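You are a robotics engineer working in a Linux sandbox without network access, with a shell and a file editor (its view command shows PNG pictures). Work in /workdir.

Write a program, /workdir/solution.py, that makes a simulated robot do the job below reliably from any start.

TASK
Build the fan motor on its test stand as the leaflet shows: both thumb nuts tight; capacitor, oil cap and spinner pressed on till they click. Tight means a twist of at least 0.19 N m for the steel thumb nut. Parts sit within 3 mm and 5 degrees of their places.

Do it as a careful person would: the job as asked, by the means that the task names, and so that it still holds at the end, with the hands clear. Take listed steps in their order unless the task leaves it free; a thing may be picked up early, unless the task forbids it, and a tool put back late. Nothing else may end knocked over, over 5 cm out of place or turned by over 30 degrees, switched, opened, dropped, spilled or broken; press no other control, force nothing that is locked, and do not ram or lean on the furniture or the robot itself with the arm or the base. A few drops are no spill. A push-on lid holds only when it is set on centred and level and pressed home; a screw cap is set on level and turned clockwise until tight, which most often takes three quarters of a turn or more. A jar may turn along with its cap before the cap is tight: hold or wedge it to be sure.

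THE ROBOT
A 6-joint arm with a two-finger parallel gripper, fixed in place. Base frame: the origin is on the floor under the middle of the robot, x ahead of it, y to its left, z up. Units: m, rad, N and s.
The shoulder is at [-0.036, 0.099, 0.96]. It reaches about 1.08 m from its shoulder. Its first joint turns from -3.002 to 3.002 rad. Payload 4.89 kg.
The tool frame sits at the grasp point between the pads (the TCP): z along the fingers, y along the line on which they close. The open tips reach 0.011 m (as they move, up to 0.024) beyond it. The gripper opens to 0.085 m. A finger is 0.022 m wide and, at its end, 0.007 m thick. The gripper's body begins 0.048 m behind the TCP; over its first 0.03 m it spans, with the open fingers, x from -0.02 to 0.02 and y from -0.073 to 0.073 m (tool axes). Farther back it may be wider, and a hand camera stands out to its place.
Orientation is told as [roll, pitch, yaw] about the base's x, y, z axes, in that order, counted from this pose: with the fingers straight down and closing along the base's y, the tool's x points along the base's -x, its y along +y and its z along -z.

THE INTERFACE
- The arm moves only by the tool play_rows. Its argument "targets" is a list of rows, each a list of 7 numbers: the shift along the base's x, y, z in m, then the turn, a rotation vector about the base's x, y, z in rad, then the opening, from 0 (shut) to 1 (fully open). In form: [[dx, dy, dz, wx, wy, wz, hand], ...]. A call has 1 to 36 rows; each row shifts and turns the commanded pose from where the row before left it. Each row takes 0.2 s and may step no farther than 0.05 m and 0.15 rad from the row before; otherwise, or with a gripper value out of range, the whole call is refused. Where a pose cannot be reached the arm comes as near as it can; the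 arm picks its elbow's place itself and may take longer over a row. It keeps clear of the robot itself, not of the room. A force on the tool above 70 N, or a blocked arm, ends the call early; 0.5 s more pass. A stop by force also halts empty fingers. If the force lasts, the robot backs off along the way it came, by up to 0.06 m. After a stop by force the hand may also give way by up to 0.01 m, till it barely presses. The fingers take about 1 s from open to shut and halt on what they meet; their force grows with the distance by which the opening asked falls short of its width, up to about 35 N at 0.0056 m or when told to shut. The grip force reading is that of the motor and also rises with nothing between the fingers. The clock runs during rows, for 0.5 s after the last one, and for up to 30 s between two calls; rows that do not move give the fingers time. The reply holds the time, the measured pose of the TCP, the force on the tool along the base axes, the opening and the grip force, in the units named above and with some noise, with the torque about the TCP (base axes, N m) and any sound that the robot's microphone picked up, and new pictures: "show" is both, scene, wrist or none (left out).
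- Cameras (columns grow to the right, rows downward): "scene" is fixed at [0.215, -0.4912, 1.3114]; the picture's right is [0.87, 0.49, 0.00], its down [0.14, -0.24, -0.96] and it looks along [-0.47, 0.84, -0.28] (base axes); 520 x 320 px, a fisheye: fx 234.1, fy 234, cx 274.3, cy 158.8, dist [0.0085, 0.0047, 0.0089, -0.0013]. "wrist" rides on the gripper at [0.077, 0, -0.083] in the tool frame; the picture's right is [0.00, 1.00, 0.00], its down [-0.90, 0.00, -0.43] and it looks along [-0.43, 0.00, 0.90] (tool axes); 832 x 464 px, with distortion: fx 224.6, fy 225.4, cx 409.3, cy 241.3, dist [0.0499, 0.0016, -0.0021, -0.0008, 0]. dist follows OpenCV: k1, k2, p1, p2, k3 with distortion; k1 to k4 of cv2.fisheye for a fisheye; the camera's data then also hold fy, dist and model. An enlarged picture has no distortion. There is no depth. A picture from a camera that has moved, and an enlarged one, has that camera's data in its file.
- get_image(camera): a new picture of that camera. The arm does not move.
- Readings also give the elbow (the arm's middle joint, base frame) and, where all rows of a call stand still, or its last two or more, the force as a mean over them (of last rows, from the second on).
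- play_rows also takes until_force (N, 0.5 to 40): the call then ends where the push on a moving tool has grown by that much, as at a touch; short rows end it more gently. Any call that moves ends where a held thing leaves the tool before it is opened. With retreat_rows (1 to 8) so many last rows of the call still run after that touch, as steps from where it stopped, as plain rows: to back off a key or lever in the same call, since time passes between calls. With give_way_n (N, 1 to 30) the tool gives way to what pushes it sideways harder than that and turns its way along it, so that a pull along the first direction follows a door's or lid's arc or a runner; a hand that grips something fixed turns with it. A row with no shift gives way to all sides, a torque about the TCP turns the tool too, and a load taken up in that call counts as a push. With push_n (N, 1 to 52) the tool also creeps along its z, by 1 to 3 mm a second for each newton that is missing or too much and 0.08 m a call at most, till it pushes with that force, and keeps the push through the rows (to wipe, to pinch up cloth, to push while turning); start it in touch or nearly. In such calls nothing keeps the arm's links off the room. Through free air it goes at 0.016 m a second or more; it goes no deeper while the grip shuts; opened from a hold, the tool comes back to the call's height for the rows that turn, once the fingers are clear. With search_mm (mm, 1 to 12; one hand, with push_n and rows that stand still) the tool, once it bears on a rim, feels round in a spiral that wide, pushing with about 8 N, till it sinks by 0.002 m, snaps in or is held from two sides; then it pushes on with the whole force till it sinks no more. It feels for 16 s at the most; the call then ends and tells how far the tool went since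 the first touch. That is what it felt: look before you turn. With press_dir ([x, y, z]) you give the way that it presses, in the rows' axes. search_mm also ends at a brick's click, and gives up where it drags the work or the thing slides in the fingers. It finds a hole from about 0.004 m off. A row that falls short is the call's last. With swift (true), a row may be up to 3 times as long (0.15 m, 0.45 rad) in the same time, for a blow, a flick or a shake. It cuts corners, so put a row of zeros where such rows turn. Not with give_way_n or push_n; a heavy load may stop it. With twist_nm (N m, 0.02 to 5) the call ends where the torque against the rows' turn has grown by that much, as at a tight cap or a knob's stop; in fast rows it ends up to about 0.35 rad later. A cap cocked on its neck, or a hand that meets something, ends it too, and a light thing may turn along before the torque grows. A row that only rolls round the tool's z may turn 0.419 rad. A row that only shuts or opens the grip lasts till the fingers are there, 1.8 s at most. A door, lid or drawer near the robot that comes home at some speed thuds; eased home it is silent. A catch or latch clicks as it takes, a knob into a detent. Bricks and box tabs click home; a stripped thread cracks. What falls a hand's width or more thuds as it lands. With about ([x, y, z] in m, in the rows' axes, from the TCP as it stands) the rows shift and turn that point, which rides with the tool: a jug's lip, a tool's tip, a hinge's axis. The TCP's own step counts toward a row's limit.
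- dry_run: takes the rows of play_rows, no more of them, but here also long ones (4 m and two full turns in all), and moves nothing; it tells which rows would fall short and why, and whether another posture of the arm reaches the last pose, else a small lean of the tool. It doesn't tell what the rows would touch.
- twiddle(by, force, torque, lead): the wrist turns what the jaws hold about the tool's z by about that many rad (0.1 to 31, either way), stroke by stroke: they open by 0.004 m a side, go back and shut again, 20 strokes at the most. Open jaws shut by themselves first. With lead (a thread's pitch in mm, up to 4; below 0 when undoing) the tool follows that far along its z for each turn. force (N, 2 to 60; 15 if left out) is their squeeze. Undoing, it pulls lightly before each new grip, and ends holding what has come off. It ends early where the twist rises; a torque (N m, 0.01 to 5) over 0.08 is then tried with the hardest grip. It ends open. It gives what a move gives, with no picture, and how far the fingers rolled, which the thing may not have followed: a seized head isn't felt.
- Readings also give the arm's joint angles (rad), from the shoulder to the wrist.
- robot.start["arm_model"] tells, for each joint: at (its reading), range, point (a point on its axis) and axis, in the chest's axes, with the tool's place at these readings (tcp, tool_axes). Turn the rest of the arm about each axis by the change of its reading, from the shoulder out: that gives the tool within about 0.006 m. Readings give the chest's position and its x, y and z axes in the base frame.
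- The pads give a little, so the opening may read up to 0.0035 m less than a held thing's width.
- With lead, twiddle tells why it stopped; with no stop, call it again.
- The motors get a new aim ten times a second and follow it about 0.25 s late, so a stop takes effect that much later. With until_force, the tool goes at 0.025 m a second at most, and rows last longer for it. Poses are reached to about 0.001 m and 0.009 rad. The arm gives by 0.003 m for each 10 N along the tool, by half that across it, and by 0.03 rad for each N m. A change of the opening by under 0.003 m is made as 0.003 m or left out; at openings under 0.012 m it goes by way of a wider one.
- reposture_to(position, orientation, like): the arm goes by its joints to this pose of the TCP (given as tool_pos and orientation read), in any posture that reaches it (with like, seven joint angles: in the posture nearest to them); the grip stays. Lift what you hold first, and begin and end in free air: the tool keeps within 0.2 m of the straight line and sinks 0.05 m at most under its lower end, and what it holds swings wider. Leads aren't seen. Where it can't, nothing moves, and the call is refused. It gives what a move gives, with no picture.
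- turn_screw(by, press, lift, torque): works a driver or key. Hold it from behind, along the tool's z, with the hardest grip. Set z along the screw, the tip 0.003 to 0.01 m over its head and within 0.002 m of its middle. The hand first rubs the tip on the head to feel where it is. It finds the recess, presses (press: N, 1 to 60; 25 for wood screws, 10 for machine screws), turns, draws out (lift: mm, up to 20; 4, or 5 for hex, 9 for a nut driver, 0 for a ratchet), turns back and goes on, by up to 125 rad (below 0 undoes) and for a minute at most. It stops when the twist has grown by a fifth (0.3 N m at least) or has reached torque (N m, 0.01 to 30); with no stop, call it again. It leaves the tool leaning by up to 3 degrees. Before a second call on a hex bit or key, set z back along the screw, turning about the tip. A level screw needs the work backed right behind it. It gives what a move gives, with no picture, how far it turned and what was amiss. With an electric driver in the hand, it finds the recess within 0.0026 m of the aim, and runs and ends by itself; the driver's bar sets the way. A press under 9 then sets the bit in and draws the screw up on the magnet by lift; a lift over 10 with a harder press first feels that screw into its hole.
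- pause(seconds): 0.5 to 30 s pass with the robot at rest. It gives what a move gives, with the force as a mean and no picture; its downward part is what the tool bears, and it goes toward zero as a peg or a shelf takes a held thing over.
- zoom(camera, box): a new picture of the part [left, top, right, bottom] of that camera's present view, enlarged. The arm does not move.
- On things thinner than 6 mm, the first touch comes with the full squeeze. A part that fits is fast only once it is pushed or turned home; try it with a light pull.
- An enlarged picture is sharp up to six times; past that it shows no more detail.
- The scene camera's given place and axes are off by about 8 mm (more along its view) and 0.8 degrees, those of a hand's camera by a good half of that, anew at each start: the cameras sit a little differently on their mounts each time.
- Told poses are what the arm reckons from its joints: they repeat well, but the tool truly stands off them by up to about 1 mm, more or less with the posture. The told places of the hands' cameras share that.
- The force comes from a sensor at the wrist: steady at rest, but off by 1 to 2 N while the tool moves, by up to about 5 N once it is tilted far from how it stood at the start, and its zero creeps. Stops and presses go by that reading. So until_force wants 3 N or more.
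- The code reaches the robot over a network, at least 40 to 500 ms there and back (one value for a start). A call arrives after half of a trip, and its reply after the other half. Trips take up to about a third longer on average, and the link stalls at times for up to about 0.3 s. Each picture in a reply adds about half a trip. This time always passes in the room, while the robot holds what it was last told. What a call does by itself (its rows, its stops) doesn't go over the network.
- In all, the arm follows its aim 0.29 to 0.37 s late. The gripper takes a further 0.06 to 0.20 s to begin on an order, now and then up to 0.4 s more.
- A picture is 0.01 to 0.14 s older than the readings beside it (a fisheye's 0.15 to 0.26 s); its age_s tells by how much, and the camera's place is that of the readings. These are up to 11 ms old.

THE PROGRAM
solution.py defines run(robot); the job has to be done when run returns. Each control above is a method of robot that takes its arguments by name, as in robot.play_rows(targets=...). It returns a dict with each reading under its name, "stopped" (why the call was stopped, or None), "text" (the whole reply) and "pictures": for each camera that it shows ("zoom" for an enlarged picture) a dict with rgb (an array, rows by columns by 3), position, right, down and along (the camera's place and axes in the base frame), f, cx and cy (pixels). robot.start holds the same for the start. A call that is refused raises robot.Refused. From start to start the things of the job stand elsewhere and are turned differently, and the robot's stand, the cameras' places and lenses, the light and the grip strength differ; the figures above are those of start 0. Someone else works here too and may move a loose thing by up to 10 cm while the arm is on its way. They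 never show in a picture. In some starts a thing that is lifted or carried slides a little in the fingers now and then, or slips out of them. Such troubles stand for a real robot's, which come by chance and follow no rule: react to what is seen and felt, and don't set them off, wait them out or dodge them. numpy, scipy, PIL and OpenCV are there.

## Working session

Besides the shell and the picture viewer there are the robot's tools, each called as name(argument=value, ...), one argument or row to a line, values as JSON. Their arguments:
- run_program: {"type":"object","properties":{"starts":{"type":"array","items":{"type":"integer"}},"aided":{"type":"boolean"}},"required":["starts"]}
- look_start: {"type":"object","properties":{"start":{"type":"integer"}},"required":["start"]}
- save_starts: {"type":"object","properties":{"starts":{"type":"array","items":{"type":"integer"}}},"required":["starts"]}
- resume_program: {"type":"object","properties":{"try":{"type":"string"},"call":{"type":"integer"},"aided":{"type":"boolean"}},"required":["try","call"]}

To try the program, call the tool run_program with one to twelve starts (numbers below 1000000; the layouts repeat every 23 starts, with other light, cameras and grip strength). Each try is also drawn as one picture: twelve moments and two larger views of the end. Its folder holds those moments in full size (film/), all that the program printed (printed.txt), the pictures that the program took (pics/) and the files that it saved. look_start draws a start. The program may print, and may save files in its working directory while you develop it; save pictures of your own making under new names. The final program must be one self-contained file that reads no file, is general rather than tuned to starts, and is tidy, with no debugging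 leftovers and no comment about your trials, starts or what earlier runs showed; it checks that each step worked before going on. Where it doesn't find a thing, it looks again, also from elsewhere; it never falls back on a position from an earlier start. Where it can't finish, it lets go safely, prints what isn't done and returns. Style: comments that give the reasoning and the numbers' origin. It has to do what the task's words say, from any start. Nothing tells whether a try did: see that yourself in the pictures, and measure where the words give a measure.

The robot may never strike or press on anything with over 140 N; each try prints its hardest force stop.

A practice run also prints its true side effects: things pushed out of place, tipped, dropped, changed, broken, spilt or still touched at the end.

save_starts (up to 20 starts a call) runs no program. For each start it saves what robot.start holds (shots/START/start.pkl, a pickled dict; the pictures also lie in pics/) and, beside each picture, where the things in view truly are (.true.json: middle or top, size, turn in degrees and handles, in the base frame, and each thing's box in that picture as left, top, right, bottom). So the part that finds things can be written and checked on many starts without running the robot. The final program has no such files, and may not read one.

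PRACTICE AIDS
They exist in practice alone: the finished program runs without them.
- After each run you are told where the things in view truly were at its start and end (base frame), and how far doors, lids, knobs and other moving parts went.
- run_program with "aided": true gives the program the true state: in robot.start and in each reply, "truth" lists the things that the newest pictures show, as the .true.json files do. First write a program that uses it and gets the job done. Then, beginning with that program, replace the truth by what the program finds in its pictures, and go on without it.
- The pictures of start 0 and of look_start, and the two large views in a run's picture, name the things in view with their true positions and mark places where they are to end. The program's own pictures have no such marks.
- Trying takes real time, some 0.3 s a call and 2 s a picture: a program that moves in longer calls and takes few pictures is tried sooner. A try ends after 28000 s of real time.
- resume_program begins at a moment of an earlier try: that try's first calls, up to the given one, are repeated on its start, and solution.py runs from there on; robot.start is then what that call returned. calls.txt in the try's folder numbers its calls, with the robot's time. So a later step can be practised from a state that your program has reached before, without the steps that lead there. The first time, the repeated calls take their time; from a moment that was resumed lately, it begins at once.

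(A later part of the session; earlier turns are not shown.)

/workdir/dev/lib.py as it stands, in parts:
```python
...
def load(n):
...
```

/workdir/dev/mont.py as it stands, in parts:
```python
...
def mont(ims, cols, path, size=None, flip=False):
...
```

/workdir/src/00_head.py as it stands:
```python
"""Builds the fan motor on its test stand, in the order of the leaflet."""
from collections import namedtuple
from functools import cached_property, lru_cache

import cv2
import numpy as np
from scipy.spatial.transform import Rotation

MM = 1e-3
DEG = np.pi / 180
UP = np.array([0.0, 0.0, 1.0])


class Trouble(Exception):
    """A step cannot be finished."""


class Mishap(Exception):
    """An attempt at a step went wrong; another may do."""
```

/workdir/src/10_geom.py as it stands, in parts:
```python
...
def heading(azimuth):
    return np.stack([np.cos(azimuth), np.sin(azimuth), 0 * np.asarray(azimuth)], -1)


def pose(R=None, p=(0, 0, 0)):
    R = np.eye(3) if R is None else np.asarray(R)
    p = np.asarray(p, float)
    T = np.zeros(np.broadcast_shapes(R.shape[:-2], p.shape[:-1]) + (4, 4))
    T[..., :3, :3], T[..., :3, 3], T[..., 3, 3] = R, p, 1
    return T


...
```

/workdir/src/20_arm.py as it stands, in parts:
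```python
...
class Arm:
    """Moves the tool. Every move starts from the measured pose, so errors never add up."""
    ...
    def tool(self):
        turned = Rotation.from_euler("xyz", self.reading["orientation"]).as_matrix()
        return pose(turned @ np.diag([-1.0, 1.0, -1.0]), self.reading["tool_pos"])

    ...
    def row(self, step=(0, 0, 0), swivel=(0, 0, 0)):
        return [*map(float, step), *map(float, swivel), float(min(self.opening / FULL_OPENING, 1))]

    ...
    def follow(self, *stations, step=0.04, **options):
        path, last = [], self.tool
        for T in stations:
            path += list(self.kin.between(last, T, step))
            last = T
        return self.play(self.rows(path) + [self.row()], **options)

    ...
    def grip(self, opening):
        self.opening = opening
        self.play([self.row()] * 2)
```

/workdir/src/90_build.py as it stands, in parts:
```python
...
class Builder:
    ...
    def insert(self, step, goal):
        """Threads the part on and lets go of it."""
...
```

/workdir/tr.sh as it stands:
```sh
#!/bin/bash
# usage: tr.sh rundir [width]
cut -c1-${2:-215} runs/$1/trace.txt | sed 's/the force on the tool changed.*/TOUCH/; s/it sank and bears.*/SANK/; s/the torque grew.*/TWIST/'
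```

```bash
cd /workdir && ./tr.sh 019_start4 | tail -40; cat > dev/t30.py <<'EOF'
import pickle,sys,numpy as np
for d in sys.argv[1:]:
    st,L=pickle.load(open(f'runs/{d}/log.pkl','rb'))
    last=None; out=[]
    for i,(n,kw,r) in enumerate(L):
        if n=='play_rows':
            h=kw['targets'][-1][6]
            if last is not None and h<last-0.02 and len(kw['targets'])==2: out.append('%d ask%.1f w%.1f ff%.1f'%(i+1,h*85.2,r['width']*1e3,r['finger_force']))
            last=h
    print(d,out[:24])
EOF
python3 dev/t30.py 019_start0 019_start4 019_start15
```

```text
    #69 t162 {'push_n': 30} [ 64.3  -38.72   8.53] F [ -6.2 -16.5  30.4] Tz-0.49 w25.5 ['heard: snap'] 
  #75 inspect s0.63 [564.94 631.62 760.1 ] tilt0.0 yaw156.2  cpu1
  #75 sits capacitor True s0.79 [ 64.27 -40.01  13.34] tilt0.4 yaw-15.1 cpu0
  #75 fit DONE capacitor t175 cpu13
  #79 confirm rubber mount True s0.94 [401.97 790.46 768.39] tilt0.0 yaw-2.1 cpu1
    #82 t236 {'until_force': 6} [214.16 -79.8   11.6 ] F [-0.4 -0.3  0.3] Tz0.02 w24.9 [] 
  #84 take c7.4 w18.0/16.0 ff10 phi0 pick0 place0 goal [-36.    0.   29.5] tilt0.0 yaw-120.0 last look s0.95 cpu0
  #86 see_hold s0.57/0.62 moved [0.07 1.79 0.22] [-0.   -0.19  0.04] off0.16 cpu1
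    #88 t250 {'until_force': 5} [-36.29  -0.54  28.57] F [-0.2  0.2  0.6] Tz0.02 w17.1 [] 
  #94 inspect s0.64 [565.08 631.48 760.1 ] tilt0.0 yaw156.1  cpu1
  #94 sits rubber mount True s0.91 [-36.08  -0.16  13.63] tilt0.5 yaw-120.0 cpu0
  #94 fit DONE rubber mount t260 cpu63
  #98 confirm rubber mount True s0.84 [348.15 678.6  768.73] tilt0.0 yaw-4.5 cpu2
    #101 t294 {'until_force': 6} [217.46  42.6   18.66] F [1.3 0.3 1.3] Tz0.18 w24.4 [] 
  #103 take c6.9 w18.0/16.5 ff9 phi32 pick32 place32 goal [36.  -0.  13.5] tilt0.0 yaw-105.0 last look s0.92 cpu1
  #105 see_hold s0.66/0.68 moved [-0.07  0.03  0.12] [-0.01  0.02 -0.02] off0.19 cpu0
    #107 t308 {'until_force': 5} [35.86 -0.1  13.39] F [1.8 0.9 1.9] Tz0.16 w17.6 [] stopped in row 17: TOUCH
  #113 inspect s0.67 [565.29 631.48 760.09] tilt0.0 yaw156.1  cpu1
  #113 sits rubber mount True s0.86 [36.25  0.56 13.67] tilt0.3 yaw-105.0 cpu0
  #113 fit DONE rubber mount t318 cpu24
  #117 confirm red bracket True s0.83 [378.05 719.65 776.06] tilt0.0 yaw135.0 cpu2
    #120 t339 {'until_force': 6} [206.4   -4.45  14.71] F [-0.1  0.6  0.9] Tz0.01 w42.8 [] 
  #122 take c1.5 w36.0/36.1 ff41 phi0 pick0 place0 goal [-0.  -0.  27.5] tilt0.0 yaw180.0 last look s0.84 cpu0
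  #124 see_hold s0.77/0.77 moved [0.88 0.97 0.87] [0.05 0.04 0.02] off0.19 cpu1
    #126 t357 {'until_force': 5} [-0.03 -0.29 26.86] F [-0.4  0.4  0.3] Tz0.03 w36.1 [] 
  #132 inspect s0.66 [565.05 631.62 760.08] tilt0.0 yaw156.1  cpu1
  #132 sits red bracket True s0.81 [ 0.07 -0.25 27.36] tilt0.2 yaw179.8 cpu0
  #132 fit DONE red bracket t367 cpu9
  #136 confirm bearing True s0.93 [292.2  686.28 768.92] tilt0.0 yaw3.0 cpu2
    #139 t396 {'until_force': 6} [271.22  60.01  17.51] F [-0.2 -0.3  1.3] Tz0.04 w22.4 [] 
  #141 take c3.8 w15.6/15.7 ff31 phi0 pick0 place0 goal [ 0.   0.  33.2] tilt0.0 yaw180.0 last look s0.93 cpu1
  #143 see_hold s0.73/0.69 moved [0.73 1.06 0.19] [ 0.01 -0.08  0.04] off0.63 cpu1
    #145 t408 {'until_force': 5} [ 0.16  0.29 38.57] F [-0.4 -0.1  1.3] Tz0.04 w15.7 [] stopped in row 3: TOUCH
    #146 t421 {'push_n': 8, 'search_mm': 4} [-2.89 -0.43 33.95] F [-0.3 -0.9  0.9] Tz0.03 w15.1 ['the tool went since the first touch: [0.0034, -0.0003, -0.00'] stopped in row 5: SANK
    #147 t422 {'until_force': 5} [-2.86 -0.46 33.95] F [-0.3 -0.2  1.1] Tz0.03 w15.1 [] stopped in row 2: TOUCH
  #153 inspect s0.66 [565.04 631.58 760.08] tilt0.0 yaw156.1  cpu1
  #153 sits bearing False s0.23 [ 0.22 -0.22 34.18] tilt0.8 yaw-180.0 cpu0
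  #157 confirm bearing False s0.23 [564.93 631.87 794.25] tilt0.8 yaw-23.8 cpu3
  #237 seek raised Trouble('no bearing was found')
  #237 fit raised Trouble('no bearing was found')
019_start0 ['62 ask32.0 w40.0 ff34.1', '78 ask17.8 w26.0 ff33.6', '98 ask13.5 w16.1 ff15.7', '117 ask13.5 w16.3 ff15.0', '138 ask16.0 w24.0 ff33.6', '157 ask7.6 w15.6 ff26.3', '176 ask23.5 w25.2 ff7.8', '186 ask23.5 w25.2 ff8.3']
019_start4 ['62 ask17.8 w26.0 ff32.5', '83 ask13.5 w16.0 ff10.5', '102 ask13.5 w16.5 ff9.1', '121 ask28.0 w36.1 ff40.0', '140 ask7.6 w15.7 ff31.1']
019_start15 ['62 ask17.8 w25.5 ff20.7', '87 ask17.8 w25.5 ff21.2', '107 ask13.5 w16.8 ff8.2', '126 ask13.5 w16.8 ff8.2', '148 ask28.0 w36.1 ff23.4', '185 ask7.6 w15.1 ff20.8', '205 ask23.5 w25.5 ff6.6', '225 ask50.0 w58.0 ff23.9', '241 ask50.0 w58.0 ff23.4', '260 ask0.0 w5.9 ff29.0', '295 ask0.0 w8.1 ff29.8', '310 ask0.0 w8.1 ff30.0', '329 ask6.2 w13.7 ff18.4', '348 ask28.0 w36.4 ff22.6', '364 ask28.0 w36.1 ff23.3', '385 ask17.0 w24.4 ff18.0', '399 ask17.0 w24.9 ff21.0', '403 ask17.0 w24.4 ff19.6', '407 ask17.0 w24.4 ff17.8', '411 ask17.0 w24.9 ff20.3', '415 ask17.0 w24.4 ff20.6', '419 ask17.0 w24.4 ff18.1', '423 ask17.0 w24.9 ff22.1', '427 ask17.0 w24.4 ff19.6']
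```

```bash
cd /workdir && sed -n '395,402p;540,550p' runs/019_start15/calls.txt | cut -c1-200; ls runs/019_start15 | head -20; python3 - <<'EOF'
import pickle,json
st,L=pickle.load(open('/workdir/runs/019_start15/log.pkl','rb'))
print(L[543][2]['text']); 
t=L[262][2].get('truth'); print(json.dumps(t)[:2500])
EOF
```

```text
395 1143.5 s play_rows
396 1143.6 s zoom
397 1150.6 s play_rows
398 1152.5 s play_rows
399 1154.1 s play_rows
400 1157.0 s play_rows
401 1158.7 s play_rows
402 1161.8 s play_rows
540 1509.0 s play_rows
541 1510.8 s play_rows
542 1513.9 s play_rows
543 1516.2 s play_rows
544 1519.0 s play_rows
545 1521.2 s play_rows
546 1524.2 s play_rows
547 1525.5 s play_rows
548 1527.3 s play_rows
549 1531.4 s play_rows
calls.txt
film
film.png
log.pkl
pics
printed.txt
solution.py
trace.txt
clock: 1519.0
tool_pos: [0.5699, 0.6474, 0.8819]
orientation: [-0.004, 0.213, 0.101]
force: [-13.8, -0.7, -0.5]
wrist_torque: [0.06, -0.1, 0.0]
width: 0.0241
finger_force: 18.0
joint angles: [0.705, 1.023, 0.0, 0.663, 1.508, 1.454, 0.593]
elbow: [0.332, 0.2399, 1.1812]
joints allow a turn about the tool's z of: [2.443, -3.665]
chest position: [-0.0002, -0.0, 0.9602]
chest axes: [[1.0, 0.0, 0.0003], [0.0, 1.0, 0.0], [-0.0003, 0.0, 1.0]]
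[{"name": "motor test stand", "centre": [0.542, 0.621, 0.812], "size": [0.17, 0.12, 0.104], "yaw": -139.0, "tilt": 0, "foot_top_z": [0.76, 0.864]}, {"name": "rubber mount", "centre": [0.514, 0.597, 0.781], "size": [0.018, 0.018, 0.014], "yaw": 164.0, "tilt": 0, "foot_top_z": [0.774, 0.788]}, {"name": "rubber mount", "centre": [0.569, 0.645, 0.781], "size": [0.018, 0.018, 0.014], "yaw": -100.0, "tilt": 0, "foot_top_z": [0.774, 0.788]}, {"name": "red rear bracket", "centre": [0.542, 0.621, 0.8], "size": [0.088, 0.036, 0.024], "yaw": -139.0, "tilt": 0, "foot_top_z": [0.788, 0.812]}, {"name": "sleeve bearing", "centre": [0.229, 0.79, 0.776], "size": [0.016, 0.016, 0.014], "yaw": -116.0, "tilt": 0, "foot_top_z": [0.769, 0.783]}, {"name": "felt ring", "centre": [0.541, 0.621, 0.803], "size": [0.028, 0.028, 0.007], "yaw": -67.0, "tilt": 0, "foot_top_z": [0.8, 0.807]}, {"name": "sleeve bearing", "centre": [0.541, 0.621, 0.801], "size": [0.016, 0.016, 0.014], "yaw": 27.0, "tilt": 0, "foot_top_z": [0.794, 0.808]}, {"name": "felt ring", "centre": [0.314, 0.781, 0.778], "size": [0.028, 0.028, 0.007], "yaw": -45.0, "tilt": 0, "foot_top_z": [0.775, 0.782]}, {"name": "wound stator", "centre": [0.542, 0.622, 0.821], "size": [0.086, 0.058, 0.032], "yaw": -138.0, "tilt": 0, "foot_top_z": [0.805, 0.837]}, {"name": "cage rotor", "centre": [0.542, 0.622, 0.89], "size": [0.039, 0.039, 0.12], "yaw": -12.0, "tilt": 0, "foot_top_z": [0.83, 0.95]}, {"name": "yellow spacer", "centre": [0.707, 0.635, 0.765], "size": [0.014, 0.014, 0.011], "yaw": 178.0, "tilt": 0, "foot_top_z": [0.76, 0.771]}, {"name": "silver front bracket", "centre": [0.325, 0.885, 0.779], "size": [0.088, 0.036, 0.027], "yaw": 146.0, "tilt": 8, "foot_top_z": [0.759, 0.799]}, {"name": "teal fan blade", "centre": [0.817, 0.484, 0.783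], "size": [0.15, 0.15, 0.028], "yaw": 46.0, "tilt": 1, "foot_top_z": [0.768, 0.799]}, {"name": "steel thumb nut", "centre": [0.632, 0.477, 0.778], "size": [0.025, 0.025, 0.019], "yaw": -77.0, "tilt": 0, "foot_top_z": [0.769, 0.788]}, {"name": "steel thumb nut", "centre": [0.752, 0.322, 0.778], "size": [0.025, 0.025, 0.019], "yaw": -156.0, "tilt": 0, "foot_top_z": [0.769, 0.788]}, {"name": "black oil cap", "centre": [0.737, 0.401, 0.777], "size": [0.034, 0.034, 0.017], "yaw": -113.0, "tilt": 0, "foot_top_z": [0.769, 0.786]}]
```

```bash
cd /workdir && cp solution.py dev/sol_019.py && cat > dev/expA.py <<'EOF'

def run(robot):
    import os, pickle
    np.set_printoptions(precision=3, suppress=True, linewidth=200)
    print('keys', list(robot.start.keys()))
    try: print('workdir', os.listdir('/workdir')[:5], os.getcwd())
    except Exception as e: print('no workdir', e, os.getcwd())
    R=[robot.start]
    def play(rows, **k):
        R[0]=robot.play_rows(targets=[[float(v) for v in r] for r in rows], **k); return R[0]
    def nut():
        r=robot.zoom(camera='wrist', box=[250,200,570,380])
        return [(t['centre'],t['yaw']) for t in r['truth'] if 'nut' in t['name'] and t['centre'][2]>.8]
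    def hand(mm): return play([[0]*6+[mm/85.2]]*3)
    print(nut())
    for ask in (17,12,6,0):
        hand(32); r=hand(ask); r2=robot.pause(seconds=1.0)
        print('ask',ask,r['width'],r['finger_force'],r2['finger_force'],r2['force'])
    T=pose(Rotation.from_euler("xyz", R[0]["orientation"]).as_matrix()@np.diag([-1.,1,-1]),R[0]['tool_pos'])
    about=[float(v) for v in T[:3,:3]@[0,0,.0185]]
    hand(32); play([[0,0,0,0,0,.14,32/85.2]]*8, about=about)
    for rep in range(2):
        hand(0); out=[]
        for k in range(14):
            r=play([[0,0,0,0,0,-.07,0],[0]*7,[0]*7], about=about); out.append(r['wrist_torque'][2])
        print('Tz',out,r['force'],r['finger_force'],nut())
        hand(32); play([[0,0,0,0,0,.14,32/85.2]]*7, about=about)
    r=play([[0,0,0,0,0,-.14,32/85.2]]*3, about=about)
    r=robot.twiddle(by=0.5, force=60, torque=0.25, lead=1); print(r['text'], nut())
    r=robot.twiddle(by=0.5, force=60, torque=0.21, lead=1); print(r['text'], nut())
EOF
cat src/00_head.py src/10_geom.py dev/expA.py > solution.py
```

```text
(no output)
```

resume_program(
  try="019_start15",
  call=545,
  aided=true,
)

```text
start 15: the program ran to its end; ended at 1630 s after 56 calls; force stops 0; side effects: none; picture: runs/020_start15/film.png
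truly, at the start (base frame, m): motor test stand middle [0.542, 0.621, 0.812], turned -139.0 degrees; rubber mount middle [0.481, 0.709, 0.767], turned 149.0 degrees; rubber mount middle [0.402, 0.757, 0.776], turned -96.0 degrees; red rear bracket middle [0.258, 0.717, 0.783], turned 175.0 degrees; sleeve bearing middle [0.229, 0.79, 0.776], turned -116.0 degrees; felt ring middle [0.272, 0.824, 0.778], turned -45.0 degrees; sleeve bearing middle [0.385, 0.801, 0.776], turned 87.0 degrees; felt ring middle [0.314, 0.781, 0.778], turned -45.0 degrees; wound stator middle [0.454, 0.853, 0.785], turned -37.0 degrees; cage rotor middle [0.648, 0.555, 0.82], turned -18.0 degrees; yellow spacer middle [0.707, 0.635, 0.765], turned 178.0 degrees; silver front bracket middle [0.324, 0.884, 0.779], turned 146.0 degrees; teal fan blade middle [0.817, 0.484, 0.783], turned 46.0 degrees; steel thumb nut middle [0.632, 0.477, 0.778], turned -77.0 degrees; steel thumb nut middle [0.752, 0.322, 0.778], turned -156.0 degrees; black oil cap middle [0.737, 0.401, 0.777], turned -113.0 degrees
truly, at the end (base frame, m): motor test stand middle [0.542, 0.622, 0.812], turned -138.0 degrees; red rear bracket middle [0.541, 0.622, 0.8], turned -138.0 degrees; sleeve bearing middle [0.229, 0.79, 0.776], turned -116.0 degrees; felt ring middle [0.314, 0.781, 0.778], turned -45.0 degrees; wound stator middle [0.541, 0.622, 0.821], turned -138.0 degrees; cage rotor middle [0.541, 0.622, 0.85], turned -23.0 degrees; yellow spacer middle [0.541, 0.622, 0.838], turned -166.0 degrees; silver front bracket middle [0.542, 0.623, 0.843], turned -138.0 degrees; teal fan blade middle [0.817, 0.484, 0.783], turned 46.0 degrees; steel thumb nut middle [0.632, 0.477, 0.778], turned -77.0 degrees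; steel thumb nut middle [0.569, 0.646, 0.86], turned -156.0 degrees; black oil cap middle [0.737, 0.401, 0.777], turned -113.0 degrees; cream spinner middle [0.699, 0.311, 0.779], turned -42.0 degrees; blue run capacitor middle [0.467, 0.61, 0.794], turned 8.0 degrees; leaflet middle [0.608, 0.911, 0.893], turned -46.0 degrees; stator board middle [0.36, 0.785, 0.769], turned -45.0 degrees
keys ['stopped', 'text', 'clock', 'tool_pos', 'orientation', 'force', 'mean force', 'wrist_torque', 'width', 'finger_force', 'joint angles', 'elbow', "joints allow a turn about the tool's z of", 'chest position', 'chest axes', 'truth', 'pictures', 'arm_model']
workdir ['src', 'NOTES.md', 'shots', 'solution.py', 'dev'] /workdir/runs/020_start15
[([0.569, 0.647, 0.86], -70.0)]
ask 17 0.0241 17.7 18.0 [-2.0, -0.9, -0.4]
ask 12 0.0241 28.9 29.6 [-2.1, -1.2, -0.5]
ask 6 0.0241 29.8 29.7 [-2.0, -0.7, -0.5]
ask 0 0.0241 29.7 29.9 [-1.7, -0.8, -0.2]
Tz [0.0, 0.02, 0.01, 0.0, 0.0, 0.01, 0.0, 0.01, 0.02, 0.01, -0.01, -0.01, 0.0, 0.02] [-4.2, 3.9, -0.6] 29.8 [([0.569, 0.647, 0.86], -123.0)]
Tz [0.06, 0.07, 0.07, 0.12, 0.14, 0.12, 0.13, 0.25, 0.15, 0.19, 0.14, 0.13, 0.06, 0.03] [-6.6, 5.4, -0.5] 30.2 [([0.569, 0.646, 0.86], -155.0)]
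clock: 1616.1
tool_pos: [0.5669, 0.646, 0.8825]
orientation: [-0.016, 0.201, 0.685]
force: [-2.0, -0.3, -0.6]
mean force: [-1.87, -0.51, -0.57]
wrist_torque: [0.02, -0.29, 0.02]
width: 0.0375
finger_force: 0.0
joint angles: [0.744, 1.058, 0.0, 0.588, 1.443, 1.574, 0.058]
elbow: [0.328, 0.2561, 1.1689]
chest position: [0.0001, 0.0001, 0.9601]
chest axes: [[1.0, 0.0, 0.0], [0.0, 1.0, 0.0], [0.0, 0.0, 1.0]]
fingers rolled: 0.0
strokes: 2
stopped: the twist at the wrist rose to the torque asked for [([0.569, 0.646, 0.86], -155.0)]
clock: 1630.2
tool_pos: [0.567, 0.6459, 0.8827]
orientation: [-0.012, 0.202, 0.663]
force: [-1.7, -0.5, -0.6]
mean force: [-1.74, -0.78, -0.69]
wrist_torque: [0.05, -0.25, 0.0]
width: 0.0375
finger_force: 0.0
joint angles: [0.74, 1.056, 0.0, 0.59, 1.445, 1.569, 0.075]
elbow: [0.3282, 0.2549, 1.1689]
chest position: [0.0001, 0.0001, 0.9601]
chest axes: [[1.0, 0.0, 0.0], [0.0, 1.0, 0.0], [0.0, 0.0, 1.0]]
fingers rolled: 0.0
strokes: 2
stopped: the twist at the wrist rose to the torque asked for [([0.569, 0.646, 0.86], -156.0)]
```

```bash
cd /workdir
cat > dev/expB.py <<'EOF'

def run(robot):
    np.set_printoptions(precision=3, suppress=True, linewidth=200)
    R=[robot.start]
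    def play(rows, **k):
        R[0]=robot.play_rows(targets=[[float(v) for v in r] for r in rows], **k); return R[0]
    def nut():
        r=robot.zoom(camera='wrist', box=[250,200,570,380])
        return [t['yaw'] for t in r['truth'] if 'nut' in t['name'] and t['centre'][2]>.8]
    def hand(mm): return play([[0]*6+[mm/85.2]]*3)
    T=pose(Rotation.from_euler("xyz", R[0]["orientation"]).as_matrix()@np.diag([-1.,1,-1]),R[0]['tool_pos'])
    about=[float(v) for v in T[:3,:3]@[0,0,.0185]]
    hand(32); r=play([[0,0,0,0,0,.14,32/85.2]]*8, about=about)
    for by,tq in ((0.3,.1),(0.5,.1),(0.5,.1),(.5,.15),(.5,.2),(.5,.25),(.5,.3),(.5,.35),(.5,.45)):
        y0=R[0]['orientation'][2]; t0=R[0]['clock']
        r=R[0]=robot.twiddle(by=by, force=60, torque=tq, lead=1)
        print(by,tq,'yaw %.2f->%.2f t%.0f'%(y0,r['orientation'][2],r['clock']-t0),r['text'].split('\n')[-3:],nut(),r['tool_pos'])
        d=0.8-r['orientation'][2]; n=int(abs(d)/.14)+1
        play([[0,0,0,0,0,d/n,37/85.2]]*n, about=about)
EOF
cat src/00_head.py src/10_geom.py dev/expB.py > solution.py
```

```text
(no output)
```

resume_program(
  try="019_start15",
  call=545,
  aided=true,
)

```text
start 15: the program ran to its end; ended at 1650 s after 29 calls; force stops 0; side effects: none; picture: runs/021_start15/film.png
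truly, at the start (base frame, m): motor test stand middle [0.542, 0.621, 0.812], turned -139.0 degrees; rubber mount middle [0.481, 0.709, 0.767], turned 149.0 degrees; rubber mount middle [0.402, 0.757, 0.776], turned -96.0 degrees; red rear bracket middle [0.258, 0.717, 0.783], turned 175.0 degrees; sleeve bearing middle [0.229, 0.79, 0.776], turned -116.0 degrees; felt ring middle [0.272, 0.824, 0.778], turned -45.0 degrees; sleeve bearing middle [0.385, 0.801, 0.776], turned 87.0 degrees; felt ring middle [0.314, 0.781, 0.778], turned -45.0 degrees; wound stator middle [0.454, 0.853, 0.785], turned -37.0 degrees; cage rotor middle [0.648, 0.555, 0.82], turned -18.0 degrees; yellow spacer middle [0.707, 0.635, 0.765], turned 178.0 degrees; silver front bracket middle [0.324, 0.884, 0.779], turned 146.0 degrees; teal fan blade middle [0.817, 0.484, 0.783], turned 46.0 degrees; steel thumb nut middle [0.632, 0.477, 0.778], turned -77.0 degrees; steel thumb nut middle [0.752, 0.322, 0.778], turned -156.0 degrees; black oil cap middle [0.737, 0.401, 0.777], turned -113.0 degrees
truly, at the end (base frame, m): motor test stand middle [0.542, 0.623, 0.812], turned -138.0 degrees; red rear bracket middle [0.541, 0.622, 0.8], turned -138.0 degrees; felt ring middle [0.314, 0.781, 0.778], turned -45.0 degrees; wound stator middle [0.541, 0.622, 0.821], turned -138.0 degrees; cage rotor middle [0.541, 0.622, 0.85], turned -23.0 degrees; yellow spacer middle [0.541, 0.622, 0.838], turned -165.0 degrees; silver front bracket middle [0.542, 0.623, 0.843], turned -138.0 degrees; teal fan blade middle [0.817, 0.484, 0.783], turned 46.0 degrees; steel thumb nut middle [0.632, 0.477, 0.778], turned -77.0 degrees; steel thumb nut middle [0.569, 0.647, 0.86], turned -158.0 degrees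; black oil cap middle [0.737, 0.401, 0.777], turned -113.0 degrees; blue run capacitor middle [0.467, 0.61, 0.794], turned 8.0 degrees; leaflet middle [0.608, 0.911, 0.893], turned -46.0 degrees; stator board middle [0.36, 0.785, 0.769], turned -45.0 degrees; rotor board middle [0.721, 0.432, 0.775], turned -45.0 degrees; red motor lead middle [0.955, 0.678, 0.832]
truly, parts that move: fan head turns from 0 (shut) to 35 (open) degrees: 0.1 at the start, 0.1 to 0.1 on the way, 0.1 at the end
0.3 0.1 yaw 1.22->0.91 t6 ['chest axes: [[1.0, 0.0, 0.0], [0.0, 1.0, 0.0], [0.0, 0.0, 1.0]]', 'fingers rolled: 0.297', 'strokes: 1'] [-84.0] [0.5696, 0.6503, 0.8831]
0.5 0.1 yaw 0.80->0.29 t7 ['chest axes: [[1.0, 0.0, 0.0], [0.0, 1.0, 0.0], [0.0, 0.0, 1.0]]', 'fingers rolled: 0.506', 'strokes: 1'] [-115.0] [0.5703, 0.6499, 0.8836]
0.5 0.1 yaw 0.80->0.67 t16 ['fingers rolled: 0.122', 'strokes: 2', 'stopped: the twist at the wrist rose to the torque asked for'] [-125.0] [0.569, 0.6513, 0.8834]
0.5 0.15 yaw 0.80->0.65 t14 ['fingers rolled: 0.0', 'strokes: 2', 'stopped: the twist at the wrist rose to the torque asked for'] [-129.0] [0.5695, 0.6516, 0.8841]
0.5 0.2 yaw 0.80->0.45 t15 ['fingers rolled: 0.262', 'strokes: 2', 'stopped: the twist at the wrist rose to the torque asked for'] [-139.0] [0.5705, 0.6515, 0.8851]
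0.5 0.25 yaw 0.80->0.68 t14 ['fingers rolled: 0.0', 'strokes: 2', 'stopped: the twist at the wrist rose to the torque asked for'] [-148.0] [0.5702, 0.6525, 0.8857]
0.5 0.3 yaw 0.80->0.68 t14 ['fingers rolled: 0.0', 'strokes: 2', 'stopped: the twist at the wrist rose to the torque asked for'] [-154.0] [0.5706, 0.6524, 0.8863]
0.5 0.35 yaw 0.80->0.26 t17 ['chest axes: [[1.0, 0.0, 0.0], [0.0, 1.0, 0.0], [0.0, 0.0, 1.0]]', 'fingers rolled: 0.506', 'strokes: 2'] [-156.0] [0.5716, 0.6513, 0.8867]
0.5 0.45 yaw 0.80->0.30 t7 ['chest axes: [[1.0, 0.0, 0.0], [0.0, 1.0, 0.0], [0.0, 0.0, 1.0]]', 'fingers rolled: 0.506', 'strokes: 1'] [-158.0] [0.5752, 0.6521, 0.8873]
```

```bash
cd /workdir && cat dev/mont.py | head -30; ls runs/019_start4/pics | sed -n 1,200p | tr '\n' ' ' | cut -c1-1500; python3 - <<'EOF'
import pickle,json,numpy as np
st,L=pickle.load(open('/workdir/runs/019_start4/log.pkl','rb'))
for i in (144,145,146): print(L[i][2]['text'][:100].replace('\n',' | '), L[i][2]['text'].split('\n')[-2:])
for i in range(140,158):
    if L[i][0]=='zoom': print(i+1,[(t['centre'],t['tilt'],t['foot_top_z']) for t in L[i][2]['truth'] if 'bearing' in t['name'] or 'red r' in t['name']])
EOF
```

```text
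import cv2, numpy as np
def mont(ims, cols, path, size=None, flip=False):
    if size: ims=[cv2.resize(i,size,interpolation=cv2.INTER_AREA) for i in ims]
    if flip: ims=[np.ascontiguousarray(i[::-1,::-1]) for i in ims]
    h=max(i.shape[0] for i in ims); w=max(i.shape[1] for i in ims)
    rows=(len(ims)+cols-1)//cols
    out=np.zeros((rows*h,cols*w,3),np.uint8)
    for k,i in enumerate(ims): out[k//cols*h:k//cols*h+i.shape[0],k%cols*w:k%cols*w+i.shape[1]]=i
    cv2.imwrite(path,out[...,::-1])
000_scene.json 000_scene.png 000_wrist.json 000_wrist.png 002_zoom.json 002_zoom.png 005_zoom.json 005_zoom.png 007_zoom.json 007_zoom.png 009_zoom.json 009_zoom.png 012_zoom.json 012_zoom.png 014_zoom.json 014_zoom.png 016_zoom.json 016_zoom.png 019_zoom.json 019_zoom.png 021_zoom.json 021_zoom.png 023_zoom.json 023_zoom.png 026_zoom.json 026_zoom.png 028_zoom.json 028_zoom.png 030_zoom.json 030_zoom.png 033_zoom.json 033_zoom.png 035_zoom.json 035_zoom.png 037_zoom.json 037_zoom.png 040_zoom.json 040_zoom.png 042_zoom.json 042_zoom.png 044_zoom.json 044_zoom.png 047_zoom.json 047_zoom.png 049_zoom.json 049_zoom.png 052_zoom.json 052_zoom.png 054_zoom.json 054_zoom.png 057_zoom.json 057_zoom.png 059_zoom.json 059_zoom.png 062_zoom.json 062_zoom.png 064_zoom.json 064_zoom.png 067_zoom.json 067_zoom.png 069_zoom.json 069_zoom.png 072_zoom.json 072_zoom.png 078_zoom.json 078_zoom.png 088_zoom.json 088_zoom.png 090_zoom.json 090_zoom.png 093_zoom.json 093_zoom.png 095_zoom.json 095_zoom.png 098_zoom.json 098_zoom.png 103_zoom.json 103_zoom.png 110_zoom.json 110_zoom.png 113_zoom.json 113_zoom.png 115_zoom.json 115_zoom.png 117_zoom.json 117_zoom.png 120_zoom.json 120_zoom.png 125_zoom.json 125_zoom.png 132_zoom.json 132_zoom.png 134_zoom.json 134_zoom.png 136_zoom.json 136_zoom.png 139_zoom.json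 139_zoom.png 141_zoom.json 141_zoom.png 147_zoom.json 147_zoom.png 154_zoom.json 154_zoom.png 156_zoom.json 156_zoom.png 158_zoom.json 158_zoom.png 161_zoom.json 161_zoom.png 163_zoom.js
clock: 408.2 | tool_pos: [0.5652, 0.6298, 0.832] | orientation: [0.002, 0.006, -0.414] | force: [-0.4, -0. ['chest axes: [[1.0, 0.0, 0.0], [0.0, 1.0, 0.0], [0.0, 0.0, 1.0]]', "stopped in row 3: the force on the tool changed by as much as was asked; the commanded pose now lies on the row's line, as far along as the tool got"]
clock: 421.1 | tool_pos: [0.5684, 0.6296, 0.8274] | orientation: [-0.01, 0.005, -0.422] | force: [-0.3, -0 ['chest axes: [[1.0, 0.0, 0.0], [0.0, 1.0, 0.0], [0.0, 0.0, 1.0]]', 'stopped in row 5: it sank and bears again, or is held from two sides; the commanded pose is now the measured one']
clock: 422.5 | tool_pos: [0.5684, 0.6296, 0.8274] | orientation: [-0.009, 0.006, -0.424] | force: [-0.3, - ['chest axes: [[1.0, 0.0, 0.0], [0.0, 1.0, 0.0], [0.0, 0.0, 1.0]]', "stopped in row 2: the force on the tool changed by as much as was asked; the commanded pose now lies on the row's line, as far along as the tool got"]
143 [([0.565, 0.63, 0.8], 0, [0.788, 0.812]), ([0.564, 0.631, 0.819], 0, [0.812, 0.826]), ([0.373, 0.608, 0.767], 0, [0.76, 0.774])]
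151 [([0.565, 0.63, 0.8], 0, [0.788, 0.812]), ([0.567, 0.63, 0.804], 20, [0.794, 0.814]), ([0.373, 0.608, 0.767], 0, [0.76, 0.774])]
153 [([0.565, 0.63, 0.8], 0, [0.788, 0.812]), ([0.567, 0.63, 0.804], 20, [0.794, 0.814]), ([0.373, 0.608, 0.767], 0, [0.76, 0.774])]
155 [([0.565, 0.63, 0.8], 0, [0.788, 0.812]), ([0.567, 0.63, 0.804], 20, [0.794, 0.814]), ([0.373, 0.608, 0.767], 0, [0.76, 0.774])]
157 [([0.565, 0.63, 0.8], 0, [0.788, 0.812]), ([0.567, 0.63, 0.804], 20, [0.794, 0.814]), ([0.373, 0.608, 0.767], 0, [0.76, 0.774])]
```

```bash
cd /workdir && cat > dev/rl.py <<'EOF'
"""run logs"""
import pickle,glob,cv2,numpy as np
def log(d):
    st,L=pickle.load(open(f'/workdir/runs/{d}/log.pkl','rb'))
    files=sorted(glob.glob(f'/workdir/runs/{d}/pics/*_zoom.png'),key=lambda f:int(f.split('/')[-1].split('_')[0]))
    zs=[i for i,c in enumerate(L) if c[0]=='zoom']
    return st,L,{i+1:f for i,f in zip(zs,files[-len(zs):])}
def pic(F,n): return cv2.imread(F[n])[...,::-1].copy()
if __name__=='__main__':
    import sys; sys.path.insert(0,'/workdir/dev'); from mont import mont
    st,L,F=log(sys.argv[1]); ns=[int(a) for a in sys.argv[2:]]
    ims=[pic(F,n) for n in ns]; print([i.shape for i in ims])
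    mont(ims,2 if len(ims)<=6 else 3,'/tmp/m.png',(760,424) if len(ims)<=6 else (560,312))
EOF
python3 dev/rl.py 019_start4 139 143 151 153; sed -n '143,147p' runs/019_start4/calls.txt
```

```text
143 404.7 s zoom
144 407.0 s play_rows
145 408.2 s play_rows
146 421.1 s play_rows
147 422.5 s play_rowsTraceback (most recent call last):
  File "/workdir/dev/rl.py", line 12, in <module>
    ims=[pic(F,n) for n in ns]; print([i.shape for i in ims])
         ~~~^^^^^
  File "/workdir/dev/rl.py", line 8, in pic
    def pic(F,n): return cv2.imread(F[n])[...,::-1].copy()
                                    ~^^^
KeyError: 139
```

View /tmp/m.png

```text
The path /tmp/m.png does not exist. Please provide a valid path.
```

```bash
cd /workdir && python3 dev/rl.py 019_start4 138 143 151 153 || python3 -c "
import sys; sys.path.insert(0,'dev'); import rl
print(sorted(rl.log('019_start4')[2]))"
```

```text
[(461, 832, 3), (461, 832, 3), (461, 832, 3), (461, 832, 3)]
```

View /tmp/m.png

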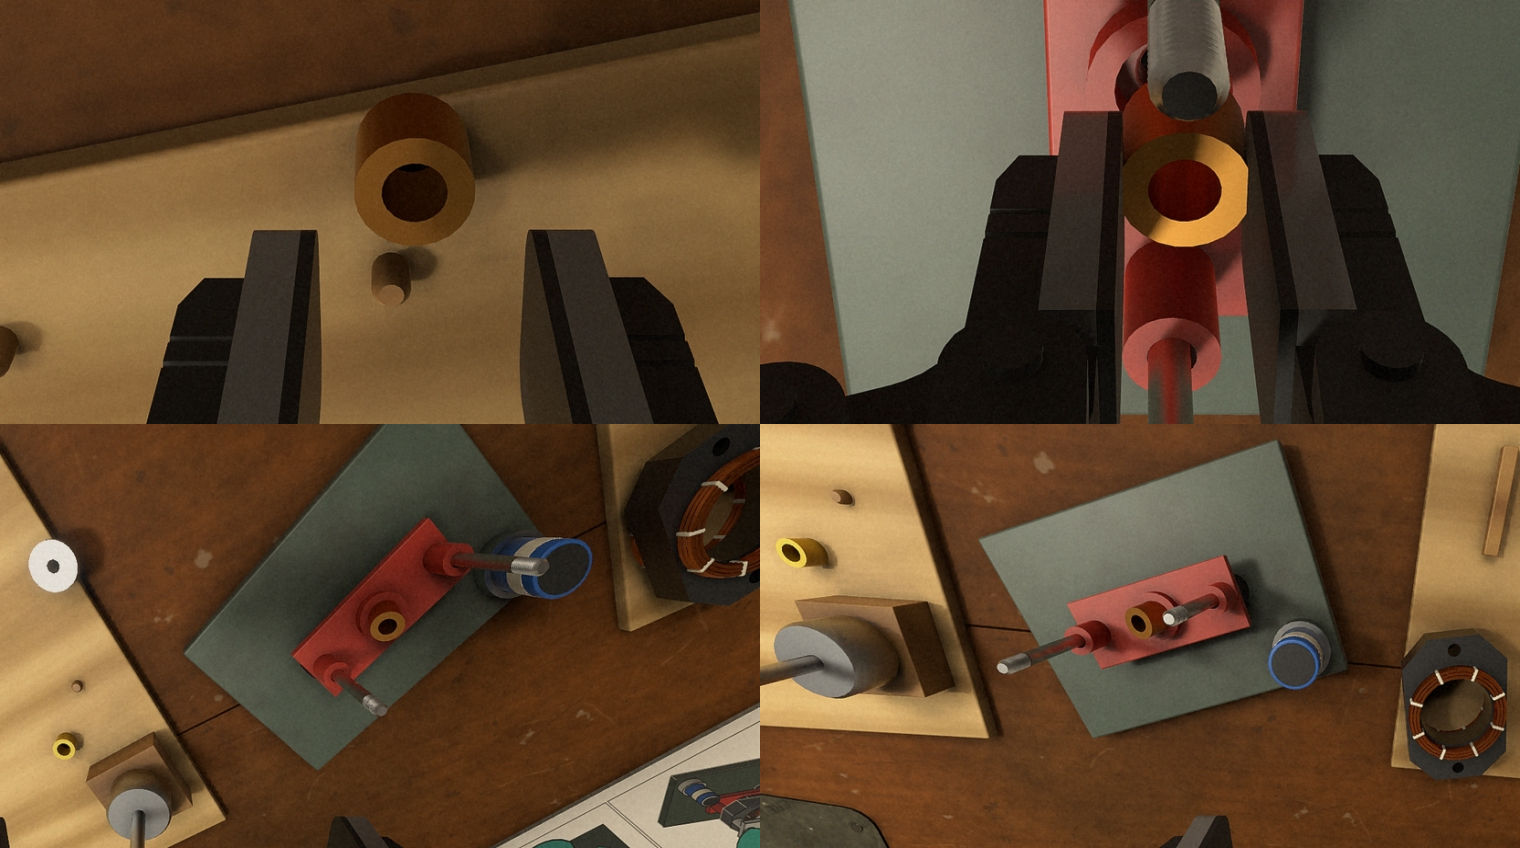

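```bash
cd /workdir && cat > dev/expC.py <<'EOF'

def run(robot):
    np.set_printoptions(precision=2, suppress=True, linewidth=200)
    arm=Arm(robot); arm.opening=0.0
    DOWN=[0.,0.,-1.]
    R0=arm.tool[:3,:3]; top=0.8322; depth=6.0*MM; NAME='bearing'
    def p(): return arm.tool[:3,3]
    def go(xy,z,step=0.006,**k): return arm.follow(pose(R0,[xy[0],xy[1],z]),step=step,**k)
    def down(d,step,force=3):
        n=max(int(np.ceil(d/step)),1)
        return arm.play([arm.row([0,0,-d/n])]*n,until_force=force)
    def truth():
        r=robot.zoom(camera='wrist', box=[300,200,520,330])
        t=[t for t in r['truth'] if NAME in t['name'] and t['centre'][2]>.79][0]
        return t['tilt'],round((p()[2]-t['centre'][2])*1e3,1)
    def inside(): return p()[2]<top-2*MM
    def peck(c,log):
        tried=[]
        cand=np.mgrid[-2:2.01:.1,-2:2.01:.1].reshape(2,-1).T*MM
        w=np.exp(-(cand**2).sum(1)/2/(.7*MM)**2)
        for k in range(25):
            aim=c+cand[w.argmax()]
            go(aim,top+1.0*MM)
            down(p()[2]-top+3*MM,0.6*MM)
            if inside(): return k
            d=np.linalg.norm(cand+c-p()[:2],axis=1)
            w*=1-0.9*np.exp(-(d/(.4*MM))**2)
        return -1
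    def touch(c):
        go(c,top+2*MM); down(p()[2]-top+3*MM,0.6*MM); return inside()
    def search(mm):
        def f(c,log):
            if touch(c): return 0
            arm.play([arm.row()]*5,push_n=8,search_mm=mm,press_dir=DOWN)
            return 1 if inside() else -1
        return f
    def wiggle(push):
        def f(c,log):
            if touch(c): return 0
            for k,r in enumerate((0.8,1.3,1.8)):
                a=np.linspace(0,4*np.pi,25); rad=r*MM*np.minimum(np.minimum(a/np.pi,1),(4*np.pi-a)/(np.pi/2))
                path=rad[:,None]*heading(a)
                arm.play([arm.row(s) for s in np.diff(path,axis=0)],push_n=push,press_dir=DOWN)
                if inside(): return k+1
            return -1
        return f
    def seat(): down(max(p()[2]-top+depth+1*MM,1*MM),0.8*MM,4)
    c=np.array([0.5652,0.6298]); print('first',peck(c,[]),p()); seat(); print(p(),arm.reading['force'],truth())
    c=p()[:2].copy(); zs=p()[2]
    rng=np.random.default_rng(1)
    offs=[r*MM*heading(a)[:2] for r,a in zip((.6,.9,1.2,.7,1.,1.4,.8,1.1),np.arange(8)*2.4)]
    for name,f in (('peck',peck),('wig4',wiggle(4)),('s2',search(2)),('s4',search(4))):
        for o in offs:
            go(p()[:2],top+4*MM); t0=arm.reading['clock']
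            k=f(c+o,[]); t1=arm.reading['clock']
            if k>=0: seat()
            print(name,o/MM,'k',k,'t%.0f'%(t1-t0),'end',(p()-[*c,zs])/MM,'F',arm.reading['force'],truth())
            if k<0: go(p()[:2],top+4*MM); peck(c,[]); seat()
            if abs(p()[2]-zs)>0.5*MM or truth()[0]>1:
                arm.grip(0.023); go(c,zs); arm.grip(0.0)
EOF
cat src/00_head.py src/10_geom.py src/20_arm.py dev/expC.py > solution.py
```

```text
(no output)
```

resume_program(
  try="019_start4",
  call=143,
  aided=true,
)

```text
start 4: the program ran to its end; ended at 1064 s after 397 calls; force stops 0; side effects: rear bush is still touched; picture: runs/022_start4/film.png
truly, at the start (base frame, m): motor test stand middle [0.565, 0.63, 0.812], turned 156.0 degrees; rubber mount middle [0.349, 0.677, 0.776], turned -7.0 degrees; rubber mount middle [0.402, 0.788, 0.776], turned -89.0 degrees; red rear bracket middle [0.378, 0.718, 0.788], turned -45.0 degrees; sleeve bearing middle [0.293, 0.684, 0.776], turned -111.0 degrees; felt ring middle [0.272, 0.824, 0.778], turned -45.0 degrees; sleeve bearing middle [0.373, 0.608, 0.767], turned 143.0 degrees; felt ring middle [0.315, 0.781, 0.778], turned -45.0 degrees; wound stator middle [0.475, 0.774, 0.785], turned -123.0 degrees; cage rotor middle [0.707, 0.539, 0.832], turned -43.0 degrees; yellow spacer middle [0.696, 0.486, 0.774], turned 120.0 degrees; silver front bracket middle [0.346, 0.863, 0.782], turned -45.0 degrees; teal fan blade middle [0.867, 0.431, 0.783], turned -112.0 degrees; steel thumb nut middle [0.591, 0.46, 0.778], turned -132.0 degrees; steel thumb nut middle [0.728, 0.343, 0.778], turned 137.0 degrees; black oil cap middle [0.682, 0.298, 0.777], turned 178.0 degrees
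truly, at the end (base frame, m): motor test stand middle [0.565, 0.63, 0.812], turned 156.0 degrees; rubber mount middle [0.532, 0.644, 0.781], turned -26.0 degrees; red rear bracket middle [0.565, 0.629, 0.8], turned 156.0 degrees; sleeve bearing middle [0.566, 0.63, 0.801], turned -159.0 degrees; felt ring middle [0.272, 0.824, 0.778], turned -45.0 degrees; sleeve bearing middle [0.373, 0.608, 0.767], turned 143.0 degrees; felt ring middle [0.315, 0.781, 0.778], turned -45.0 degrees; wound stator middle [0.475, 0.774, 0.785], turned -123.0 degrees; cage rotor middle [0.707, 0.539, 0.832], turned -43.0 degrees; yellow spacer middle [0.696, 0.486, 0.774], turned 120.0 degrees; silver front bracket middle [0.346, 0.863, 0.782], turned -45.0 degrees; steel thumb nut middle [0.591, 0.46, 0.778], turned -132.0 degrees; steel thumb nut middle [0.728, 0.343, 0.778], turned 137.0 degrees; black oil cap middle [0.682, 0.298, 0.777], turned 178.0 degrees; cream spinner middle [0.621, 0.334, 0.779], turned -162.0 degrees; blue run capacitor middle [0.523, 0.692, 0.794], turned 151.0 degrees
.56] k 10 t34 end [ 0.3 -0.5  0.1] F [-0.5, 0.3, 3.2] (0, np.float64(25.5))
peck [-0.98 -0.17] k 20 t62 end [ 0.2 -0.2  0. ] F [-0.8, -0.3, 2.8] (0, np.float64(25.4))
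peck [ 1.18 -0.75] k 7 t24 end [0.4 0.  0.2] F [-0.2, 0.2, 1.3] (0, np.float64(25.6))
peck [-0.21  0.77] k 1 t6 end [0.5 0.1 0. ] F [-0.1, 0.2, 1.0] (0, np.float64(25.4))
peck [-0.51 -0.98] k 8 t27 end [ 0.1 -0.5  0. ] F [-0.4, -0.4, 3.4] (0, np.float64(25.4))
wig4 [0.6 0. ] k 1 t8 end [ 0.8  0.2 -0.1] F [0.2, -0.2, 5.1] (0, np.float64(25.3))
wig4 [-0.66  0.61] k 1 t9 end [-0.3  0.2 -0.1] F [-0.9, -0.8, 6.5] (0, np.float64(25.3))
wig4 [ 0.1 -1.2] k 1 t9 end [-0.1 -1.1  0. ] F [-1.3, -0.2, 4.9] (0, np.float64(25.4))
wig4 [0.43 0.56] k 2 t14 end [ 0.7  0.6 -0.1] F [-0.5, -0.3, 1.8] (0, np.float64(25.3))
wig4 [-0.98 -0.17] k 3 t20 end [-0.3 -0.2 -0.1] F [0.8, -0.7, 3.7] (0, np.float64(25.3))
wig4 [ 1.18 -0.75] k 3 t20 end [ 1.1 -0.9 -0.3] F [-1.9, -1.2, 5.9] (0, np.float64(25.1))
wig4 [-0.21  0.77] k 3 t20 end [ 0.  -0.3 -0.2] F [-0.3, -0.6, 5.5] (0, np.float64(25.2))
wig4 [-0.51 -0.98] k 2 t15 end [-0.4 -1.1 -0.3] F [-0.7, 0.6, 5.5] (0, np.float64(25.1))
s2 [0.6 0. ] k 1 t9 end [ 1.  -1.5 -0.3] F [-0.4, 0.2, 3.0] (0, np.float64(25.1))
s2 [-0.66  0.61] k 1 t9 end [-0.2 -1.2 -0.5] F [-0.4, 0.0, 3.7] (0, np.float64(24.9))
s2 [ 0.1 -1.2] k 1 t8 end [-0.9  0.7 -0.7] F [-0.2, -0.3, 3.4] (1, np.float64(24.7))
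s2 [0.43 0.56] k 1 t8 end [-0.5 -0.6 -1. ] F [-0.1, 0.1, 3.6] (0, np.float64(24.4))
s2 [-0.98 -0.17] k 1 t9 end [-0.2 -1.6 -1.2] F [-0.2, -0.3, 3.6] (0, np.float64(24.2))
s2 [ 1.18 -0.75] k 1 t10 end [-0.8  0.2 -0.1] F [0.0, -0.1, 3.5] (0, np.float64(25.3))
s2 [-0.21  0.77] k 1 t7 end [-0.8 -0.5  0. ] F [0.0, -0.3, 3.1] (1, np.float64(25.4))
s2 [-0.51 -0.98] k 1 t8 end [-0.9  0.1  0. ] F [-0.1, -0.3, 3.3] (1, np.float64(25.4))
s4 [0.6 0. ] k 1 t8 end [-1.1  0.6  0.2] F [-0.3, 0.0, 1.8] (6, np.float64(25.6))
s4 [-0.66  0.61] k 1 t8 end [-0.3  0.9  0. ] F [-0.2, -0.8, 3.4] (1, np.float64(25.4))
s4 [ 0.1 -1.2] k 1 t8 end [0.1 0.8 0.2] F [0.1, -0.4, 1.0] (1, np.float64(25.6))
s4 [0.43 0.56] k 1 t14 end [-2.6 -0.4  1.8] F [0.2, 0.3, 1.2] (17, np.float64(25.2))
s4 [-0.98 -0.17] k 1 t9 end [ 0.8 -0.8 -1.9] F [0.0, -0.8, 3.4] (11, np.float64(22.5))
s4 [ 1.18 -0.75] k 1 t8 end [ 0.2  0.1 -0.7] F [-0.3, -0.4, 2.8] (1, np.float64(24.7))
s4 [-0.21  0.77] k 1 t9 end [ 1.4 -1.2  0.4] F [-0.4, 0.2, 1.1] (1, np.float64(25.8))
s4 [-0.51 -0.98] k 1 t9 end [ 1.8 -1.2  0.7] F [-0.8, -0.5, 1.3] (6, np.float64(26.1))
```

```bash
cd /workdir
python3 dev/rl.py 019_start15 65 90 263 298 313 351; python3 - <<'EOF'
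import pickle,json,numpy as np
st,L=pickle.load(open('/workdir/runs/019_start15/log.pkl','rb'))
for n,name in ((60,'capac'),(65,'capac'),(90,'capac'),(258,'cage'),(263,'cage'),(293,'cage'),(298,'cage'),(308,'cage'),(313,'cage'),(346,'silver'),(351,'silver')):
    c=L[n-1]; print(n,c[0],L[n-2][2]['tool_pos'],L[n-2][2]['orientation'],[(t['centre'],t['tilt'],t['yaw']) for t in c[2].get('truth',[]) if name in t['name']])
EOF
```

```text
[(461, 832, 3), (461, 832, 3), (461, 832, 3), (461, 832, 3), (461, 832, 3), (461, 832, 3)]
60 zoom [0.4, 0.6698, 0.8269] [0.298, -0.846, 0.356] []
65 zoom [0.4628, 0.6243, 0.8374] [0.0, 0.693, 1.773] []
90 zoom [0.4676, 0.609, 0.8481] [0.0, 0.209, -0.319] []
258 zoom [0.6476, 0.555, 0.8941] [0.003, -0.002, 0.621] [([0.648, 0.555, 0.82], 0, -18.0)]
263 zoom [0.5413, 0.6219, 0.936] [0.0, -0.005, 0.721] [([0.542, 0.622, 0.89], 0, -12.0)]
293 zoom [0.6813, 0.6287, 0.8256] [0.023, 0.197, -2.657] [([0.684, 0.631, 0.777], 94, -42.0)]
298 zoom [0.8416, 0.209, 0.8186] [-0.007, 0.263, 0.258] [([0.837, 0.207, 0.798], 83, 78.0)]
308 zoom [0.8219, 0.2035, 0.8172] [0.032, -0.794, 0.237] [([0.836, 0.207, 0.777], 94, 128.0)]
313 zoom [0.5523, 0.6147, 0.9048] [0.007, 0.838, -0.581] [([0.542, 0.621, 0.892], 0, -23.0)]
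346 zoom [0.3353, 0.8793, 0.8313] [0.058, -0.318, 2.527] [([0.325, 0.885, 0.779], 8, 146.0)]
351 zoom [0.5288, 0.6121, 0.9437] [0.0, -0.438, 0.719] [([0.541, 0.622, 0.921], 6, 41.0)]
```

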